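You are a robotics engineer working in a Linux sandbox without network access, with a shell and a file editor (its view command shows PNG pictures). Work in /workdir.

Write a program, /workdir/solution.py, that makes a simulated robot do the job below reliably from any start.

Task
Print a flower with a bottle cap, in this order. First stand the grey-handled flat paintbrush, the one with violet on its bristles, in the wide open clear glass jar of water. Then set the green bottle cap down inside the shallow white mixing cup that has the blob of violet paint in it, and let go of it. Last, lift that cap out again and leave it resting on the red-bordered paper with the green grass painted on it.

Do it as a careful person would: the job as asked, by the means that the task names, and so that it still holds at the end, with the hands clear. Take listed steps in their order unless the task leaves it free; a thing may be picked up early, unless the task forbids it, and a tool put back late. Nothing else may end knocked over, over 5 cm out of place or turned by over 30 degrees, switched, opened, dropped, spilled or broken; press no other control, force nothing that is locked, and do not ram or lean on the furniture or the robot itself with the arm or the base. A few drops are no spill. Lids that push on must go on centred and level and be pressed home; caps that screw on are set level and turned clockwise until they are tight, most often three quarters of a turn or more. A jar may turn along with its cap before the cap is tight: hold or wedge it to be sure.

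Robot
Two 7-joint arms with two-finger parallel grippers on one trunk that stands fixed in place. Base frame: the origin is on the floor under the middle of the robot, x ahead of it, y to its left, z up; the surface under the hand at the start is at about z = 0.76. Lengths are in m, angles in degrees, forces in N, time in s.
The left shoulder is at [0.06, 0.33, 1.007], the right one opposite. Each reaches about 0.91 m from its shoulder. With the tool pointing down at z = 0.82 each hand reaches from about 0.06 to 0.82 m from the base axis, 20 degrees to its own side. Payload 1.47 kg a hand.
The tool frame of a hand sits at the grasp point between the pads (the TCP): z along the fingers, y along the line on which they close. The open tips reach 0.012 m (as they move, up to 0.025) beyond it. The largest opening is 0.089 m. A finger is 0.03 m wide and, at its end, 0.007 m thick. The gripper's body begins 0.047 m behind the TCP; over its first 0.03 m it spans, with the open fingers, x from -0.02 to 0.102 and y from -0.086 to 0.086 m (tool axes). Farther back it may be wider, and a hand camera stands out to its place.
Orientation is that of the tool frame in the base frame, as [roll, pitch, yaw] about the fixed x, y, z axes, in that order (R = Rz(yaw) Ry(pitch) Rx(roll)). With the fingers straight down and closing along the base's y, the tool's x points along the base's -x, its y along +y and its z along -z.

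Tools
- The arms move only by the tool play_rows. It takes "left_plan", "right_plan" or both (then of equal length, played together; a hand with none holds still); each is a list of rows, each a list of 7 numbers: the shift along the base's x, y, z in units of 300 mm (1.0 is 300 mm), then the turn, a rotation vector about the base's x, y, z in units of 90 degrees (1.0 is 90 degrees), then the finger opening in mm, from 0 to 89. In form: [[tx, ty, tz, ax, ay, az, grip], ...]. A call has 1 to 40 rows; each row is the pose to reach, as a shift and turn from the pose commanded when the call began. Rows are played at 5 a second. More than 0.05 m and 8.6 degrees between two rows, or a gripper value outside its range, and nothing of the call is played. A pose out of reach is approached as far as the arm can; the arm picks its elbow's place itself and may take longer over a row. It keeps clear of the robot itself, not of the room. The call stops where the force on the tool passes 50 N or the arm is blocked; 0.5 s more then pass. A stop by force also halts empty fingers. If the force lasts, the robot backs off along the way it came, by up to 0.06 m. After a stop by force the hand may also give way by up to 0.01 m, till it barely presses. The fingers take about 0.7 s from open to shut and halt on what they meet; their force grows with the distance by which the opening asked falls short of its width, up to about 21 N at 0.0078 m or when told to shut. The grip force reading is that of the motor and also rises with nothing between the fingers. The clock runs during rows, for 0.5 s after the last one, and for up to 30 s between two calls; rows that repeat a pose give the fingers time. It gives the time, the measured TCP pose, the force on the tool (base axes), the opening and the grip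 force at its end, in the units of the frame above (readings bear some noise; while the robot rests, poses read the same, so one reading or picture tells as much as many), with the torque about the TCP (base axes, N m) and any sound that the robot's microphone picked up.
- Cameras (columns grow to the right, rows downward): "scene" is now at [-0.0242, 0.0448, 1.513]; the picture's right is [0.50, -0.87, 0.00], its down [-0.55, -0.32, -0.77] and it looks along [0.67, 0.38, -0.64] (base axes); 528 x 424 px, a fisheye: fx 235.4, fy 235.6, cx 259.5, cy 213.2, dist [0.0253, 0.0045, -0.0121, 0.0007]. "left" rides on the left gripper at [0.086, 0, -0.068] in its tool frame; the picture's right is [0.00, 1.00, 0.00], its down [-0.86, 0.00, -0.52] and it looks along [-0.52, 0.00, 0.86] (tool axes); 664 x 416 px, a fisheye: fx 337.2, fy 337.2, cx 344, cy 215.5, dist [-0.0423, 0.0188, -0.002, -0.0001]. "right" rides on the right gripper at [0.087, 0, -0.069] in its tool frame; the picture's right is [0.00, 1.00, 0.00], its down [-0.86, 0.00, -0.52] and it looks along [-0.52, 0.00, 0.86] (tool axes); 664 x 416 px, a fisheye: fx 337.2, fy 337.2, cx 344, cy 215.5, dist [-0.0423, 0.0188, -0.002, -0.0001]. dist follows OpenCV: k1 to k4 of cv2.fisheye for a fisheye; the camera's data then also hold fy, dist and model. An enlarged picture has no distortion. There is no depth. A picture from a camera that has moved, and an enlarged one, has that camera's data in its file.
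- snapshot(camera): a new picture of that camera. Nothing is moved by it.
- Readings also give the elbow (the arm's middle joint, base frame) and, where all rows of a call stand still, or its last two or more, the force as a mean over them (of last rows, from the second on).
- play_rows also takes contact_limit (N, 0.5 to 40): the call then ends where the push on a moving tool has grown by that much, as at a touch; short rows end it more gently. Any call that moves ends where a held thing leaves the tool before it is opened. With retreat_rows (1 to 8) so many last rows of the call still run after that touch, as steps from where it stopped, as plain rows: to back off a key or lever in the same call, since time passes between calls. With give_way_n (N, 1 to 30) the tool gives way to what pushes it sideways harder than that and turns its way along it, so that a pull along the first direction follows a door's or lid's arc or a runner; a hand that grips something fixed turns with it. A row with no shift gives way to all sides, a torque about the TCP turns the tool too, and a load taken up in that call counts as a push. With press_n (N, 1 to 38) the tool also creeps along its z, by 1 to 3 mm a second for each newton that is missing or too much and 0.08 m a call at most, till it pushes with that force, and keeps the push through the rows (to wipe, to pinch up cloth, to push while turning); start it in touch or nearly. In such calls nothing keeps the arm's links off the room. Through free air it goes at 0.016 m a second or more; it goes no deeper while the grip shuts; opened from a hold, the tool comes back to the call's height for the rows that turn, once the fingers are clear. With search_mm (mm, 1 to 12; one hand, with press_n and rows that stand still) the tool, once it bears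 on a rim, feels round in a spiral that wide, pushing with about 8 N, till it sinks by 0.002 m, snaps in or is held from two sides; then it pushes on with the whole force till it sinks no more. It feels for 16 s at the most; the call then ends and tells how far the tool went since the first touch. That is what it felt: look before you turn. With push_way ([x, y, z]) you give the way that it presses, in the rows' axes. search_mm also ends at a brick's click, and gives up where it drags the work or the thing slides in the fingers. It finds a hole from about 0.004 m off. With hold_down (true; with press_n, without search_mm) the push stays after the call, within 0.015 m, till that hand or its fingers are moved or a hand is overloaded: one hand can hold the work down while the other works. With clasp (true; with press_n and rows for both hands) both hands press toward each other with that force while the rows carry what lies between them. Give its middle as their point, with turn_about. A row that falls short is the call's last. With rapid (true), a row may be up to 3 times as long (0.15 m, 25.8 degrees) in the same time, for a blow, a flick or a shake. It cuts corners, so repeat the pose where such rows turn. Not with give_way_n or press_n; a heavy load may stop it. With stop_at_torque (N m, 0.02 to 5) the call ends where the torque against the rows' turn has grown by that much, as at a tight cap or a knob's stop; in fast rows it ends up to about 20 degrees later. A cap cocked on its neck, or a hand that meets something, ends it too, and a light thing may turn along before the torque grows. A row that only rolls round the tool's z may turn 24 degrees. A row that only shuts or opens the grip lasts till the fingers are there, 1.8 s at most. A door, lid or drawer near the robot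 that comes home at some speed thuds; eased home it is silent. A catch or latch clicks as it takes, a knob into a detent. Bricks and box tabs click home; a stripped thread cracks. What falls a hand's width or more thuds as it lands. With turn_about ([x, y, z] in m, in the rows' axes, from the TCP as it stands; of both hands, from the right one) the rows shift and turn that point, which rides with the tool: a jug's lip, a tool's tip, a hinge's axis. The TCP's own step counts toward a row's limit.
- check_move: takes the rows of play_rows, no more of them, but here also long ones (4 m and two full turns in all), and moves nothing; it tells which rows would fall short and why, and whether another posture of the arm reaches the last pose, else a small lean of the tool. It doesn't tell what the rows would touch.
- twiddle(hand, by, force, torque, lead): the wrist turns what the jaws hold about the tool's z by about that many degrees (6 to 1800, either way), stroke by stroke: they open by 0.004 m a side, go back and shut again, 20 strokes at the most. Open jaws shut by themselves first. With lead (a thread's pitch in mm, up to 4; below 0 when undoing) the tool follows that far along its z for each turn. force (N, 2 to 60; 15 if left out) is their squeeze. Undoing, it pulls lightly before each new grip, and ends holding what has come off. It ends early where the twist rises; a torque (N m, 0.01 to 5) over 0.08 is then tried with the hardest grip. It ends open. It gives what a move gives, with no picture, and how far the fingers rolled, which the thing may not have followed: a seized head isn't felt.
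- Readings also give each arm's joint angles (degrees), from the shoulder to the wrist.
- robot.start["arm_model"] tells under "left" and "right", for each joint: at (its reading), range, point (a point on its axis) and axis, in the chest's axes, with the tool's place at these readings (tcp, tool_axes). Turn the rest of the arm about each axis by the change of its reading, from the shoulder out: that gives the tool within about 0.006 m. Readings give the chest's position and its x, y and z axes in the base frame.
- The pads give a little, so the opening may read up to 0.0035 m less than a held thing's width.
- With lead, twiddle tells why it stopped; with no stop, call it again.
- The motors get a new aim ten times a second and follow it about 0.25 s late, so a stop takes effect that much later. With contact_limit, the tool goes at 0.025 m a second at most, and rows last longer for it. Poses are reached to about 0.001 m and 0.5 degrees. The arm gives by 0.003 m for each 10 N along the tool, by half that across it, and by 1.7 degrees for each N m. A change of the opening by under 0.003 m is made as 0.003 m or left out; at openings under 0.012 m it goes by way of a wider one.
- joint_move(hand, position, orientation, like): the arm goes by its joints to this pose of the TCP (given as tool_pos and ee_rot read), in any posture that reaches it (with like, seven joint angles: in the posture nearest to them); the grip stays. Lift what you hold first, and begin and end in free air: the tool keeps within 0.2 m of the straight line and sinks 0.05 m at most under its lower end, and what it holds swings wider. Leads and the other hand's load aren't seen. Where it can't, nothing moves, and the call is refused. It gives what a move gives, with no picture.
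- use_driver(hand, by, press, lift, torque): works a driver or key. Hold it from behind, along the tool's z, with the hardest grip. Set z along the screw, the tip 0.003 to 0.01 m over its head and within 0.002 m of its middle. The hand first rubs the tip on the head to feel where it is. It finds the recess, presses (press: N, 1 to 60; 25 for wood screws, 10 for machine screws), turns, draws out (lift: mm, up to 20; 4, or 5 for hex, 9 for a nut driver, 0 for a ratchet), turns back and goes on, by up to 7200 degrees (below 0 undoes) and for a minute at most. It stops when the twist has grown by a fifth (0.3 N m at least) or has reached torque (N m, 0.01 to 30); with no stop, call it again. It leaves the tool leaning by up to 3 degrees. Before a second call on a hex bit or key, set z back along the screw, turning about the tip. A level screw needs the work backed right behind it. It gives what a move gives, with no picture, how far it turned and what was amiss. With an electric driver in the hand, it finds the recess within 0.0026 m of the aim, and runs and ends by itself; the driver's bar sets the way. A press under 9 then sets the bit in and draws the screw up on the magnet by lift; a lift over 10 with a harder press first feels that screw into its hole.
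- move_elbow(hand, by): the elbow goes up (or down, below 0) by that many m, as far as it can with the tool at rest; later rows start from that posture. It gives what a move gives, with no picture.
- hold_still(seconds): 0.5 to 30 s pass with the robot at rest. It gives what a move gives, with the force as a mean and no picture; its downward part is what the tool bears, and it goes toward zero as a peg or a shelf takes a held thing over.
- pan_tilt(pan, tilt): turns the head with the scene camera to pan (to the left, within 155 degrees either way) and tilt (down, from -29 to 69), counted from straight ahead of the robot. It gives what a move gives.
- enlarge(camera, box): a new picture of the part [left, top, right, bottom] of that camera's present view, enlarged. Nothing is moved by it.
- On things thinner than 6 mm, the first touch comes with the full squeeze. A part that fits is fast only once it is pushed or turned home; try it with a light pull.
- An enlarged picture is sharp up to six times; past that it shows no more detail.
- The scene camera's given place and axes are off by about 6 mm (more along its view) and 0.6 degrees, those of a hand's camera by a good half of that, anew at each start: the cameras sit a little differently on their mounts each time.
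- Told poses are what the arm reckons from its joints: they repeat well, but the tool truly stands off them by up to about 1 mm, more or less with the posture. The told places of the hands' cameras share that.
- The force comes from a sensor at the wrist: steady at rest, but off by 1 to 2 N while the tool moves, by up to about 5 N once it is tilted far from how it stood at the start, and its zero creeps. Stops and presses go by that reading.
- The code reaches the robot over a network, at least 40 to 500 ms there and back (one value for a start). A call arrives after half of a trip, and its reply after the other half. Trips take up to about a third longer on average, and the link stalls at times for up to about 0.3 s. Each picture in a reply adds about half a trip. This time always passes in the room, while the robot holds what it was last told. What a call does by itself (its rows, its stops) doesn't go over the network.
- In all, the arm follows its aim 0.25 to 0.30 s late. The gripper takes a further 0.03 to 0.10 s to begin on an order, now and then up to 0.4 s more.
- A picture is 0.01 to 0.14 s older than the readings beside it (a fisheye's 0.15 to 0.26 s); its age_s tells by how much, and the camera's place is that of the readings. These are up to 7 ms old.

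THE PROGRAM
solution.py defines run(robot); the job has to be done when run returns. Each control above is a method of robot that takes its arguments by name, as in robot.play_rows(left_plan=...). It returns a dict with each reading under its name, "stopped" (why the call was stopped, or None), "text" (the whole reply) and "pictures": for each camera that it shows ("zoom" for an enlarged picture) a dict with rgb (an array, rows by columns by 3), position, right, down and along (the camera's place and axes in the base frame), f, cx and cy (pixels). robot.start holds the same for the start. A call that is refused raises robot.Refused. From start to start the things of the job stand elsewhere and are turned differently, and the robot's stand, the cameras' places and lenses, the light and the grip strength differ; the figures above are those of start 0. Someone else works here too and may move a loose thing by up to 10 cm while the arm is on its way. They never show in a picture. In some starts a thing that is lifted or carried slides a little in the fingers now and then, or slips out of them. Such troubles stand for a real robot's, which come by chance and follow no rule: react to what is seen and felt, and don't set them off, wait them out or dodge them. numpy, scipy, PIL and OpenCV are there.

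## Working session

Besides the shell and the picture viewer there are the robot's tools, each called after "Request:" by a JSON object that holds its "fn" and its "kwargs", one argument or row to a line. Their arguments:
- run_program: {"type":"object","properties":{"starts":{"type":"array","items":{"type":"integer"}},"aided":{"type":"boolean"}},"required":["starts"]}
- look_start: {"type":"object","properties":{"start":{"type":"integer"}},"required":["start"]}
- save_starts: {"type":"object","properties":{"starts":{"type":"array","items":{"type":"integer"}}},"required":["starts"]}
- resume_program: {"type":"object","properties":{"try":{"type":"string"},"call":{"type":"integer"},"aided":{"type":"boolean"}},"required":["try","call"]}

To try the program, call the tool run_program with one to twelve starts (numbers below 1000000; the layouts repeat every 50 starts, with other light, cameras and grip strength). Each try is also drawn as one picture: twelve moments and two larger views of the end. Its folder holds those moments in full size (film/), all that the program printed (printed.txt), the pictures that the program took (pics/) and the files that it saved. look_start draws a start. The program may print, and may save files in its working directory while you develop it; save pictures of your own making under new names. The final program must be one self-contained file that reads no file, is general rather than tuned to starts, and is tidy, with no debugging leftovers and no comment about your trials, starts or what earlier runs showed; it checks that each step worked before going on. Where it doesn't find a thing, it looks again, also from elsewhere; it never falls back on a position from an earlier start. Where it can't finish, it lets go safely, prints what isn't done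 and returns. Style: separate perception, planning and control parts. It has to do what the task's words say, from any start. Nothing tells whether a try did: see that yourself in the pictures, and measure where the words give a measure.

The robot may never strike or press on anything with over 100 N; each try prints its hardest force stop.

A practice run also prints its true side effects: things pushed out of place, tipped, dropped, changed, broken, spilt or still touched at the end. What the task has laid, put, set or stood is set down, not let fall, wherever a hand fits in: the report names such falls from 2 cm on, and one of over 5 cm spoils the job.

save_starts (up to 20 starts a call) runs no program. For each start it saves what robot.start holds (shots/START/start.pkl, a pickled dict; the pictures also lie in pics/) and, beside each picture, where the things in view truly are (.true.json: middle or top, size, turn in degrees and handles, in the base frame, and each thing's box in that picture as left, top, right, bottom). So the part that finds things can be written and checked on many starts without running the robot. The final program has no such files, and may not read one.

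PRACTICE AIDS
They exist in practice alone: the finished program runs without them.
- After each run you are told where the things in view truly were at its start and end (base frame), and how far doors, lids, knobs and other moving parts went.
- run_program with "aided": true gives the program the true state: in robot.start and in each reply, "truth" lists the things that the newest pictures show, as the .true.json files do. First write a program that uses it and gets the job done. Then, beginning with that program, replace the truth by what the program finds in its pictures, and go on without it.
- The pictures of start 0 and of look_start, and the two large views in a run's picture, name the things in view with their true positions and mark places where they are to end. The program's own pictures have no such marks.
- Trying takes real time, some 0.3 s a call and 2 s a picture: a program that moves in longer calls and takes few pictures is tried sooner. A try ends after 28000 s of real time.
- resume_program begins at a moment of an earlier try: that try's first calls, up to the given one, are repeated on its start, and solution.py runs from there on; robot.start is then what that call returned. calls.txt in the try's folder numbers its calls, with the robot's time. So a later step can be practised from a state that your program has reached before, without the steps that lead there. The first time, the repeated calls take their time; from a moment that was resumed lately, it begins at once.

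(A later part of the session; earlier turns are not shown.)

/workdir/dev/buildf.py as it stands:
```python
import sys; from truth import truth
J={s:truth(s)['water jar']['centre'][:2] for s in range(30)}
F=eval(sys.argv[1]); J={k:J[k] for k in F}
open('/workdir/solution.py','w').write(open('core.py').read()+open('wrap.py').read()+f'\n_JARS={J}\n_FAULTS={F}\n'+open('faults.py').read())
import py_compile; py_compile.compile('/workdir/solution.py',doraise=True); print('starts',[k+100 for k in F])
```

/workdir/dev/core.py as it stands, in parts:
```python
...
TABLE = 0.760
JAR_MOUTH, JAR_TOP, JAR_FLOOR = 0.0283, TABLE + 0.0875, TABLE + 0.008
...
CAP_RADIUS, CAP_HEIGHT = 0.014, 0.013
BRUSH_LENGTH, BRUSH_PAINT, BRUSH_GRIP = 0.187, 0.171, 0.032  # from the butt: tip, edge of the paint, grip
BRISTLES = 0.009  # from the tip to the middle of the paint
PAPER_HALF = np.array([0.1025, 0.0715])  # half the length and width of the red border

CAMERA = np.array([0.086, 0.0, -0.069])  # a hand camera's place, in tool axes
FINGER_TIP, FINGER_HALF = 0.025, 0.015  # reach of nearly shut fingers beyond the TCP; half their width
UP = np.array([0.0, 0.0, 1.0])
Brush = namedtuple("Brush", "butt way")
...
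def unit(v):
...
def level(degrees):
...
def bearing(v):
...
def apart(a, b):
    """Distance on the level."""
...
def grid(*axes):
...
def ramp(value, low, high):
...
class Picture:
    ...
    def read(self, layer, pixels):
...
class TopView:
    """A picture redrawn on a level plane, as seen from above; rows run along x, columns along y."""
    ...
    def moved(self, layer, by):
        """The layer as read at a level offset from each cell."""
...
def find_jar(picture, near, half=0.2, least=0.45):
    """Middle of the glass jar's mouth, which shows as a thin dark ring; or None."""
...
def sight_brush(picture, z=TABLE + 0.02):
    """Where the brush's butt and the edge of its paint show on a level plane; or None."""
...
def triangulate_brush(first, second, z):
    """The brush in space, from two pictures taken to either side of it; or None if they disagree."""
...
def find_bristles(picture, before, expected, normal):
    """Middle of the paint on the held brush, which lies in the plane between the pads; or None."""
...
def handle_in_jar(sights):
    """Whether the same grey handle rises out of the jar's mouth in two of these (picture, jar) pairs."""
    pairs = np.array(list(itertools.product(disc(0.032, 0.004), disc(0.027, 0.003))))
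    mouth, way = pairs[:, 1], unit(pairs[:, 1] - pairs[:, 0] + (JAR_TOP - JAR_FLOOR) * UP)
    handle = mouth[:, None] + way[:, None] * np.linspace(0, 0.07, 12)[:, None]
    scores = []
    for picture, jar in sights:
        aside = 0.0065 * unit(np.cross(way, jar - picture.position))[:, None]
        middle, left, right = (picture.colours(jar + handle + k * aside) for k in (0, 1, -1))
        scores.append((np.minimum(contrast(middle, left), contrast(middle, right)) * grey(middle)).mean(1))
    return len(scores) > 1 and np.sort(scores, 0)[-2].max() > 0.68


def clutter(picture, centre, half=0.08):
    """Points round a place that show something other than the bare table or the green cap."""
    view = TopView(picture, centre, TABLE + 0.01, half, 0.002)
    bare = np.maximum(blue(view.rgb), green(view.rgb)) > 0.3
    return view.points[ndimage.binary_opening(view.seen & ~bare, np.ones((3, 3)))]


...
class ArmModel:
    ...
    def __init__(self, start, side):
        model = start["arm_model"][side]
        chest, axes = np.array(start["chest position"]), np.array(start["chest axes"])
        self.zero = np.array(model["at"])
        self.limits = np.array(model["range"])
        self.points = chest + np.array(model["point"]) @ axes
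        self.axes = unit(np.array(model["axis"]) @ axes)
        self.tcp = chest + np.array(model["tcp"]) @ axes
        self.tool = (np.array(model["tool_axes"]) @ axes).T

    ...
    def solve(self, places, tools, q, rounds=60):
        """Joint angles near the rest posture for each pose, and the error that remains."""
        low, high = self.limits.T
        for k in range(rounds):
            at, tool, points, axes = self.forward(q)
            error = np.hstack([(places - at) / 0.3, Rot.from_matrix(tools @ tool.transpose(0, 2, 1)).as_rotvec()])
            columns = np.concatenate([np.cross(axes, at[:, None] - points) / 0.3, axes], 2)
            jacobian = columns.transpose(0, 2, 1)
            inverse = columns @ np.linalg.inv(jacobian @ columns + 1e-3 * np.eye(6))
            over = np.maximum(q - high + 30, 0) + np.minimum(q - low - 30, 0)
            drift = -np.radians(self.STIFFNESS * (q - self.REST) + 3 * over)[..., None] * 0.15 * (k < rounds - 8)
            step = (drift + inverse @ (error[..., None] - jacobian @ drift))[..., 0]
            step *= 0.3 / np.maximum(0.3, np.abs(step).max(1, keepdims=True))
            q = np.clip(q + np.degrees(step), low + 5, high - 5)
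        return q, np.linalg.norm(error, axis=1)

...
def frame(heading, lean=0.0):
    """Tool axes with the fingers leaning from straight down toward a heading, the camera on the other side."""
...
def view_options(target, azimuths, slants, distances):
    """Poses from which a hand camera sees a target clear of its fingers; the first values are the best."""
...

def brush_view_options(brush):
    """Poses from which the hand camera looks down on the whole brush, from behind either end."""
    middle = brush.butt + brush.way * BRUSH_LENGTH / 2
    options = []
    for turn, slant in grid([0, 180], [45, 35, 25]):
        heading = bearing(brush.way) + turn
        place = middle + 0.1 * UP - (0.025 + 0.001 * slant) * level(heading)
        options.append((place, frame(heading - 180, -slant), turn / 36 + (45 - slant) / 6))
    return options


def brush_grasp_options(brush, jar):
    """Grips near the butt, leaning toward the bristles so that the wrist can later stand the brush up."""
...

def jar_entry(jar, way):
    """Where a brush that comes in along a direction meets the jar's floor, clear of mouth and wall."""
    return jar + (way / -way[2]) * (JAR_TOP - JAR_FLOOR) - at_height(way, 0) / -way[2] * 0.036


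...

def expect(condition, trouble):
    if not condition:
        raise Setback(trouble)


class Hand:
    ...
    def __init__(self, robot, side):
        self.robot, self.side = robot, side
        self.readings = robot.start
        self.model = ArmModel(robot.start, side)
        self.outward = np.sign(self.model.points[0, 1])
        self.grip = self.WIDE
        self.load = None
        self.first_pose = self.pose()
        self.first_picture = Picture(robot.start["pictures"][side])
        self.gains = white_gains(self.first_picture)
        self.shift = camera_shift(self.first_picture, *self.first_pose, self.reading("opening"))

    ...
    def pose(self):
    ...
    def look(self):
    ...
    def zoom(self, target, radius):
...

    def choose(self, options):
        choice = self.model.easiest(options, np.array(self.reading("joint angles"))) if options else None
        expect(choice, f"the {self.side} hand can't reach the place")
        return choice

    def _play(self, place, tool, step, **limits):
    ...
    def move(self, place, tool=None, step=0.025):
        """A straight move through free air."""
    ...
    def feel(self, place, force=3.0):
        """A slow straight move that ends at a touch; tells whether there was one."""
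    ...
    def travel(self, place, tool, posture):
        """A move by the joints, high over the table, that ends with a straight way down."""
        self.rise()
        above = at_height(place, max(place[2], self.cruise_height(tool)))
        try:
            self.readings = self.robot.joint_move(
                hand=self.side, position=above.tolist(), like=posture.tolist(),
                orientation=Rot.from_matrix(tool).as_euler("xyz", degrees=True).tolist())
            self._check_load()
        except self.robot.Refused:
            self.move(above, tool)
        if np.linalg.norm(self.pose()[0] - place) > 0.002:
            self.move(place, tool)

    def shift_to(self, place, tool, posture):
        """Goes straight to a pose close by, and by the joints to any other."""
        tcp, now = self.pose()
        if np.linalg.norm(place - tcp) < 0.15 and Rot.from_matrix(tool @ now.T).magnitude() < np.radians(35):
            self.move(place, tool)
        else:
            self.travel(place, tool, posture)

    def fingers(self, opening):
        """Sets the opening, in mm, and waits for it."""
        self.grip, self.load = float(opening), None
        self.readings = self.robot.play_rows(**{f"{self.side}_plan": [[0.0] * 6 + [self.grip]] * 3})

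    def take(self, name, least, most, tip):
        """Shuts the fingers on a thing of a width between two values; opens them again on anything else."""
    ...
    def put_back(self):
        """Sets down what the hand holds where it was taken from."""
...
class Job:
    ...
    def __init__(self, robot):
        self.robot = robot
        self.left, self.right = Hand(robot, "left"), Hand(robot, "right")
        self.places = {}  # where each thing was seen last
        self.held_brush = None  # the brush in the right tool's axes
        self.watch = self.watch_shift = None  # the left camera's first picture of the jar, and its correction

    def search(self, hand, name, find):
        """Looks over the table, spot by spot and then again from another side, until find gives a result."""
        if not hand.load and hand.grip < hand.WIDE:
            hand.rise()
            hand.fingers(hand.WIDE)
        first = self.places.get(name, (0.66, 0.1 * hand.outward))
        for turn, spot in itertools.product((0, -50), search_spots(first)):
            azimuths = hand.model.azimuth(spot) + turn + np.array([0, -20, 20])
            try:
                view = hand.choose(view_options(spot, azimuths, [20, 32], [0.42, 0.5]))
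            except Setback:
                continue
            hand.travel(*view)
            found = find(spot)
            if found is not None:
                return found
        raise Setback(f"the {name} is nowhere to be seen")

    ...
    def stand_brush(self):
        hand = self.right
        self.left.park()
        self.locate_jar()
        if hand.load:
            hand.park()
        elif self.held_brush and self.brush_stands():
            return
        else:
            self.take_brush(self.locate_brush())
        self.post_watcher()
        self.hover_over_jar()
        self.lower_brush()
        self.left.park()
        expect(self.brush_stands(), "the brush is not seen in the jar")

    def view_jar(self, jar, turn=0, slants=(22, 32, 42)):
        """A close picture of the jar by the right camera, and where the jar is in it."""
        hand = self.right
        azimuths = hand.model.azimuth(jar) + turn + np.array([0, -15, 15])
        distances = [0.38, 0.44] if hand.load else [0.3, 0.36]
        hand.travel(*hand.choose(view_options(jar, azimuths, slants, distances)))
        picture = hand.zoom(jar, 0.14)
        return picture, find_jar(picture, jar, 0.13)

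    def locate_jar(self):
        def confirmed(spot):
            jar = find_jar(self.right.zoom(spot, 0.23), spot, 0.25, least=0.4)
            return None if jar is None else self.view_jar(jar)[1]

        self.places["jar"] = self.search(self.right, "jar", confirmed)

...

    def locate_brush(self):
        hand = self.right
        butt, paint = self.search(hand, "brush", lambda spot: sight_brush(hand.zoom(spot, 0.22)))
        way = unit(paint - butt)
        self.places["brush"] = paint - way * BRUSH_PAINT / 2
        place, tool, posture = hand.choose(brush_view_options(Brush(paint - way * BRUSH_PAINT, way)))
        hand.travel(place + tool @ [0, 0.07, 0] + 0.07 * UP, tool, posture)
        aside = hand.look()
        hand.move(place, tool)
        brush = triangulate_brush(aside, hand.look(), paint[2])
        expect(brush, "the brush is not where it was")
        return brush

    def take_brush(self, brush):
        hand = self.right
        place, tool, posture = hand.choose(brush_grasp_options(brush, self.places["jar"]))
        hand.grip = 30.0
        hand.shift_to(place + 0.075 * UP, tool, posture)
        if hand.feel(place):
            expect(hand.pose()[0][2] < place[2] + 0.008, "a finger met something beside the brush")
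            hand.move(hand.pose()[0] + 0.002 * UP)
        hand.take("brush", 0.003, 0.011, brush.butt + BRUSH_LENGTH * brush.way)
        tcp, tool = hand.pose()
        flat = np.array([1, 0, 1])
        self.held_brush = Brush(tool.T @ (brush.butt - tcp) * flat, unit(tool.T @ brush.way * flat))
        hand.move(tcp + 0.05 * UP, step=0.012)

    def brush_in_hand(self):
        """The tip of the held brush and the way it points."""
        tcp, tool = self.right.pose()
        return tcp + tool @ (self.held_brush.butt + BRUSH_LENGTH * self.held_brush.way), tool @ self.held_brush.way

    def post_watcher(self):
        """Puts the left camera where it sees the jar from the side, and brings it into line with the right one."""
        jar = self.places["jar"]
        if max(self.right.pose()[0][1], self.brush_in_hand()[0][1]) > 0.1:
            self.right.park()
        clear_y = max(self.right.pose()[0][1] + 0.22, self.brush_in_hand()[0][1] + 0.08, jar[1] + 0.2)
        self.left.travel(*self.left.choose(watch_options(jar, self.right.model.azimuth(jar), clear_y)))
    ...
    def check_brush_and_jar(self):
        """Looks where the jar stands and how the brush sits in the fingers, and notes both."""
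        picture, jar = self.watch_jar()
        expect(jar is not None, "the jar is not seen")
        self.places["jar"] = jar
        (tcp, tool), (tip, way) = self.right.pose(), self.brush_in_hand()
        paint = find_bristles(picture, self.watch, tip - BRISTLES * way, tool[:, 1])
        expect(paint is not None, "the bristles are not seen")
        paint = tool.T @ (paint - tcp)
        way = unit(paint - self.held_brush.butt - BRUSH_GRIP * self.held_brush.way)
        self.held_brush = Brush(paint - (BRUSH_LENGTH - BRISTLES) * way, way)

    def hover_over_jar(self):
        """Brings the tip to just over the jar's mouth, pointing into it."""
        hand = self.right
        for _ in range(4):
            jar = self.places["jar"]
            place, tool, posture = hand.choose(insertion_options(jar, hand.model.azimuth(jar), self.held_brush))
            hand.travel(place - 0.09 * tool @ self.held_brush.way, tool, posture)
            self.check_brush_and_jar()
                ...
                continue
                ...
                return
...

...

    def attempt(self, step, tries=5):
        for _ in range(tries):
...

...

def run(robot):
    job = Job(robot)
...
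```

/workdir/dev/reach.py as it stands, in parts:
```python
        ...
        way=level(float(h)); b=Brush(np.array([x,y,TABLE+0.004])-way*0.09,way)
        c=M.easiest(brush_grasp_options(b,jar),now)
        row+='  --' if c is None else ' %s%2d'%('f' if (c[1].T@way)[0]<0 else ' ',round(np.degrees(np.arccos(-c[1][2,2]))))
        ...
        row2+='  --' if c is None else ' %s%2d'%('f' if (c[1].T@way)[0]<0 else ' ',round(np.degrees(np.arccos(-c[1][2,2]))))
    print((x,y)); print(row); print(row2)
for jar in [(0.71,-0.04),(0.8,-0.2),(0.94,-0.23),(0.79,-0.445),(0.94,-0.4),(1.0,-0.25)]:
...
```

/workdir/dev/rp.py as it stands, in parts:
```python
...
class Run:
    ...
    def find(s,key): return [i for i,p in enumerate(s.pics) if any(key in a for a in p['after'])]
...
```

```bash
cd /workdir/dev && python3 - <<'E'
s=open('core.py').read()
def rep(a,b,n=1):
    global s
    assert s.count(a)==n,(s.count(a),a)
    s=s.replace(a,b)
def between(a,b,new):
    global s
    i=s.index(a); j=s.index(b,i)
    s=s[:i]+new+s[j:]
rep(".max() > 0.68",".max() > 0.74")
rep("BRUSH_LENGTH, BRUSH_PAINT, BRUSH_GRIP = 0.187, 0.171, 0.032  # from the butt: tip, edge of the paint, grip\nBRISTLES = 0.009  # from the tip to the middle of the paint\n",
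    "BRUSH_LENGTH, BRUSH_PAINT, BRUSH_BRISTLES = 0.187, 0.171, 0.178  # from the butt: tip, edge and middle of the paint\n")
rep('''def clutter(picture, centre, half=0.08):
    """Points round a place that show something other than the bare table or the green cap."""
    view = TopView(picture, centre, TABLE + 0.01, half, 0.002)
''','''def clutter(picture, centre, half=0.08):
    """Points round a place, and level with it, that show something other than the bare table or the green cap."""
    view = TopView(picture, centre, centre[2], half, 0.002)
''')
rep('''        self.limits = np.array(model["range"])
''','''        self.limits = np.array(model["range"], float) + [5, -5]
        self.limits[3, 0] = 28  # the arm is never stretched quite straight
''')
rep("over = np.maximum(q - high + 30, 0) + np.minimum(q - low - 30, 0)","over = np.maximum(q - high + 25, 0) + np.minimum(q - low - 25, 0)")
rep("q = np.clip(q + np.degrees(step), low + 5, high - 5)","q = np.clip(q + np.degrees(step), low, high)")
between('def brush_view_options','def jar_entry','''def brush_grasp_options(brush, jar, things):
    """Grips near the butt, best leaning toward the bristles so that the wrist can later stand the brush up."""
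    heading, pitch = bearing(brush.way), np.degrees(np.arcsin(-brush.way[2]))
    tools = [(frame(heading - 180, -np.clip(slant - pitch, -10, 55)), (45 - slant) / 6) for slant in (45, 35, 25, 12)]
    tools += [(frame(heading, min(slant - pitch, 12)), 7 - slant / 8) for slant in (10, -5, -18)]
    options = []
    for (tool, penalty), grip in itertools.product(tools, (0.032, 0.048, 0.064)):
        point = brush.butt + grip * brush.way
        lowest = -FINGER_TIP * tool[2, 2] + FINGER_HALF * abs(tool[2, 0])
        place = point - 0.008 * tool[:, 2]
        place -= tool[:, 2] * max(0, TABLE - 0.003 + lowest - place[2]) / -tool[2, 2]
        along, across = np.abs((things - point) @ level(heading + np.array([0.0, 90.0])).T).T
        in_the_way = ramp(along, 0.026, 0.018) * ramp(across, 0.03, 0.022) * (across > 0.01)
        body = place + grid([-0.02, 0.04, 0.1], [-0.06, 0, 0.06], [-0.05, -0.11]) @ tool.T
        at_the_jar = ramp(apart(body, jar), 0.07, 0.04) * (body[:, 2] < JAR_TOP + 0.02)
        options.append((place, tool, penalty + 150 * grip + 0.1 * in_the_way.sum() + 20 * at_the_jar.max()))
    return options


''')
rep('''        self.load = None
        self.first_pose''','''        self.load = None
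        self.other = None
        self.first_pose''')
rep('''        except self.robot.Refused:
            self.move(above, tool)
''','''        except self.robot.Refused:
            expect(self.room(np.linspace(self.pose()[0], above, 20)) > 0.18, "the other hand is in the way")
            expect(not self._play(above, tool, 0.025), f"the {self.side} hand was stopped on its way")
''')
rep('''    def choose(self, options):
''','''    def room(self, places):
        """How near places come to the other hand."""
        return np.linalg.norm(places - self.other.pose()[0], axis=-1).min()

    def choose(self, options):
''')
between('    def shift_to','    def fingers','')
rep('''        self.places = {}  # where''','''        self.left.other, self.right.other = self.right, self.left
        self.places = {}  # where''')
rep('''            try:
                view = hand.choose(view_options(spot, azimuths, [20, 32], [0.42, 0.5]))
            except Setback:
                continue
            hand.travel(*view)
            found = find(spot)
''','''            views = view_options(spot, azimuths, [20, 32], [0.42, 0.5])
            try:
                hand.travel(*hand.choose([view for view in views if hand.room(view[0]) > 0.28]))
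                found = find(spot)
            except OutOfReach:
                continue
''')
rep('''def expect(condition''','''class OutOfReach(Setback):
    """No posture of the arm fits the plan; nothing has moved."""


def expect(condition''')
rep('''        expect(choice, f"the {self.side} hand can't reach the place")
''','''        if choice is None:
            raise OutOfReach(f"the {self.side} hand can't reach the place")
''')
rep('''            self.take_brush(self.locate_brush())
''','''            self.take_brush(*self.locate_brush())
''')
between('    def view_jar','    def locate_jar','''    def view_jar(self, jar, turn=0, slants=(22, 32, 42)):
        """A close picture of the jar by the right camera, past a held brush, and where the jar is in it."""
        hand = self.right
        azimuths = hand.model.azimuth(jar) + turn + np.array([0, -15, 15])
        distances, aside = ([0.38, 0.44], 0.08) if hand.load else ([0.3, 0.36], 0.0)
        views = view_options(jar, azimuths, slants, distances)
        hand.travel(*hand.choose([(place + aside * tool[:, 1], tool, penalty) for place, tool, penalty in views]))
        picture = hand.zoom(jar, 0.14)
        return picture, find_jar(picture, jar, 0.13)

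''')
between('    def locate_brush','    def brush_in_hand','''    def locate_brush(self):
        """The lying brush, from two pictures taken to either side of it, and the things round it."""
        hand = self.right

        def confirmed(spot):
            sight = sight_brush(hand.zoom(spot, 0.22))
            if sight is None:
                return None
            way = unit(sight[1] - sight[0])
            middle = self.places["brush"] = sight[1] - way * BRUSH_PAINT / 2
            azimuth, across = hand.model.azimuth(middle), np.cross(UP, way)
            outward = np.copysign(0.06, across @ level(azimuth)) * across
            views = view_options(middle + outward, azimuth + np.array([0, -25, 25]), [14, 24, 34], [0.33, 0.38])
            hand.travel(*hand.choose([view for view in views if hand.room(view[0]) > 0.28]))
            first = hand.zoom(middle, 0.14)
            hand.move(hand.pose()[0] - 2 * outward)
            brush = triangulate_brush(first, hand.zoom(middle, 0.14), middle[2])
            return brush and (brush, clutter(first, brush.butt + 0.05 * brush.way))

        return self.search(hand, "brush", confirmed)

    def take_brush(self, brush, things):
        hand = self.right
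        place, tool, posture = hand.choose(brush_grasp_options(brush, self.places["jar"], things))
        hand.grip = 30.0
        hand.travel(place + 0.1 * UP, tool, posture)
        paint = brush.butt + BRUSH_PAINT * brush.way
        sight = sight_brush(hand.look(), paint[2])
        expect(sight is None or apart(sight[1], paint) < 0.015, "the brush is not where it was")
        hand.feel(place)
        expect(hand.pose()[0][2] < place[2] + 0.008, "a finger met something beside the brush")
        hand.take("brush", 0.003, 0.011, brush.butt + BRUSH_LENGTH * brush.way)
        tcp, tool = hand.pose()
        flat = np.array([1, 0, 1])
        self.held_brush = Brush(tool.T @ (brush.butt - tcp) * flat, unit(tool.T @ brush.way * flat))
        hand.move(tcp + 0.05 * UP, step=0.012)

''')
between('        (tcp, tool), (tip, way) = self.right.pose(), self.brush_in_hand()\n        paint = find_b','    def hover_over_jar','''        (tcp, tool), (butt, way) = self.right.pose(), self.held_brush
        paint = find_bristles(picture, self.watch, tcp + tool @ (butt + BRUSH_BRISTLES * way), tool[:, 1])
        expect(paint is not None, "the bristles are not seen")
        paint, pinch = tool.T @ (paint - tcp), butt + way * ((PAD - butt) @ way)
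        way = unit(paint - pinch)
        self.held_brush = Brush(paint - BRUSH_BRISTLES * way, way)

''')
rep('''FINGER_TIP, FINGER_HALF''','''PAD = np.array([0.0, 0.0, 0.01])  # the middle of the shut pads, in tool axes
FINGER_TIP, FINGER_HALF''')
between('    def attempt','def run(','''    def attempt(self, step, tries=6):
        """Tries a step until it works; half way through, what the hands hold is set down to be gripped anew."""
        for count in range(tries):
            try:
                if count == 3:
                    self.right.put_back()
                    self.left.put_back()
                step()
                return True
            except (Setback, self.robot.Refused) as setback:
                print(f"Setback: {setback}.")
        return False

    def finish(self):
        for hand in (self.right, self.left):
            self.attempt(hand.put_back, 2)
            self.attempt(hand.park, 2)


''')
open('core.py','w').write(s)
E
sed -i 's/brush_grasp_options(b,jar)/brush_grasp_options(b,jar,np.zeros((0,3)))/; /brush_view_options/d; /row2+=/d; s/; print(row2)//' reach.py; python3 reach.py | cut -c1-200
python3 buildf.py "{0:('slip',0.0),1:('slip',0.4),2:('slip',0.75),7:('jar3',(-0.06,0.03)),8:('lay',0.55,-0.1,200,5),10:('lay',0.68,-0.2,150,5),12:('swing',15,0.01),13:('brush',(0.03,-0.02))}"
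```

```text
(0.45, -0.05)
  45  12  12  12  45  45  45  45  45  45  45  45  45 f10 f10 f10 f10  45  45  45  45  45  45  45
(0.6, -0.05)
  45  25  25  25  45  45  45  45  45  35 f10 f10 f10 f10 f10 f10 f10 f10  25  45  45  45  45  45
(0.6, -0.25)
  25  25  25  45  45  45  45  45  45  35 f10 f10 f10 f10 f10 f10  35  45  45  45  45  45  45  45
(0.72, -0.15)
  25  25  25  45  45  45  45  35 f10 f 5 f 5 f 5 f 5 f 5 f 5 f 5 f 5 f 5 f10  35  45  45  45  45
(0.8, -0.3)
  35  35  45  45  45  45  --  -- f18 f18 f18 f18 f18 f18 f18 f18 f18  --  --  25  45  45  45  35
(0.85, -0.1)
  45  35  35  45  45  --  --  --  --  --  --  --  --  --  --  --  --  --  --  --  --  --  45  45
(0.55, 0.1)
  45  45  25  25  25  45  45  45  45  45 f10 f10 f 5 f 5 f 5 f 5 f 5 f 5 f 5 f10  25  45  45  45
(0.68, 0.1)
  45  35  35  35  45  45  45  45  --  --  -- f18 f18 f18 f18 f18 f18 f18 f18  --  --  --  45  45
[ 0.71 -0.04] [(44, [32, 25, -5, 94, -44, 31, -113]), (64, [36, 24, -8, 100, -92, 29, -68]), (76, [38, 25, -7, 102, -114, 39, -47]), (72, [14, 28, 6, 97, 108, 34, -126])]
[ 0.8 -0.2] [(44, [19, 33, -6, 82, -39, 33, -119]), (64, [25, 31, -14, 90, -84, 26, -74]), (76, [26, 33, -12, 92, -109, 34, -50]), (72, [-2, 35, 10, 86, 101, 30, -121])]
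[ 0.94 -0.23] [(52, [14, 60, -9, 44, -28, 32, -134]), (68, [20, 64, -22, 44, -50, 27, -100]), (80, [23, 65, -29, 46, -74, 25, -73]), (80, [-10, 68, 33, 43, 67, 24, -104])]
[ 0.79  -0.445] [(44, [1, 30, -7, 86, -39, 32, -117]), (64, [7, 29, -14, 93, -86, 26, -72]), (76, [8, 30, -12, 95, -110, 35, -49]), (72, [-19, 33, 7, 90, 104, 32, -123])]
[ 0.94 -0.4 ] [(52, [3, 58, -9, 47, -29, 31, -133]), (68, [9, 62, -22, 46, -52, 27, -99]), (80, [13, 64, -29, 48, -75, 25, -71]), (76, [-20, 72, 39, 37, 44, 23, -86])]
[ 1.   -0.25] [(64, [16, 67, -19, 40, -38, 22, -117]), (80, [18, 72, -34, 36, -65, 15, -79]), None, None]
starts [100, 101, 102, 107, 108, 110, 112, 113]
```

```bash
cd /workdir; ls; ls dev; wc -l solution.py dev/core.py; cat dev/build.sh
```

```text
__pycache__
dev
pics
runs
shots
solution.py
start0
view
aided.py
aided2.py
base.py
build.sh
buildf.py
cmp0.py
core.py
core_v1.py
core_v2.py
faults.py
fin.py
fing.py
h.py
hj.py
kin.py
lg.py
mont.py
per0.py
per1.py
per2.py
reach.py
rp.py
sf.py
sm.py
t1.py
t2.py
t3.py
t4.py
t5.py
t6.py
t7.py
t8.py
tb.py
tb2.py
tb3.py
truth.py
tsb.py
v1.py
wrap.py
  1186 solution.py
  1067 dev/core.py
  2253 total
#!/bin/bash
cd /workdir; if [ "$1" = final ]; then cp dev/core.py solution.py; else cat dev/core.py dev/wrap.py > solution.py; fi; python3 -m py_compile solution.py && echo built $1
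```

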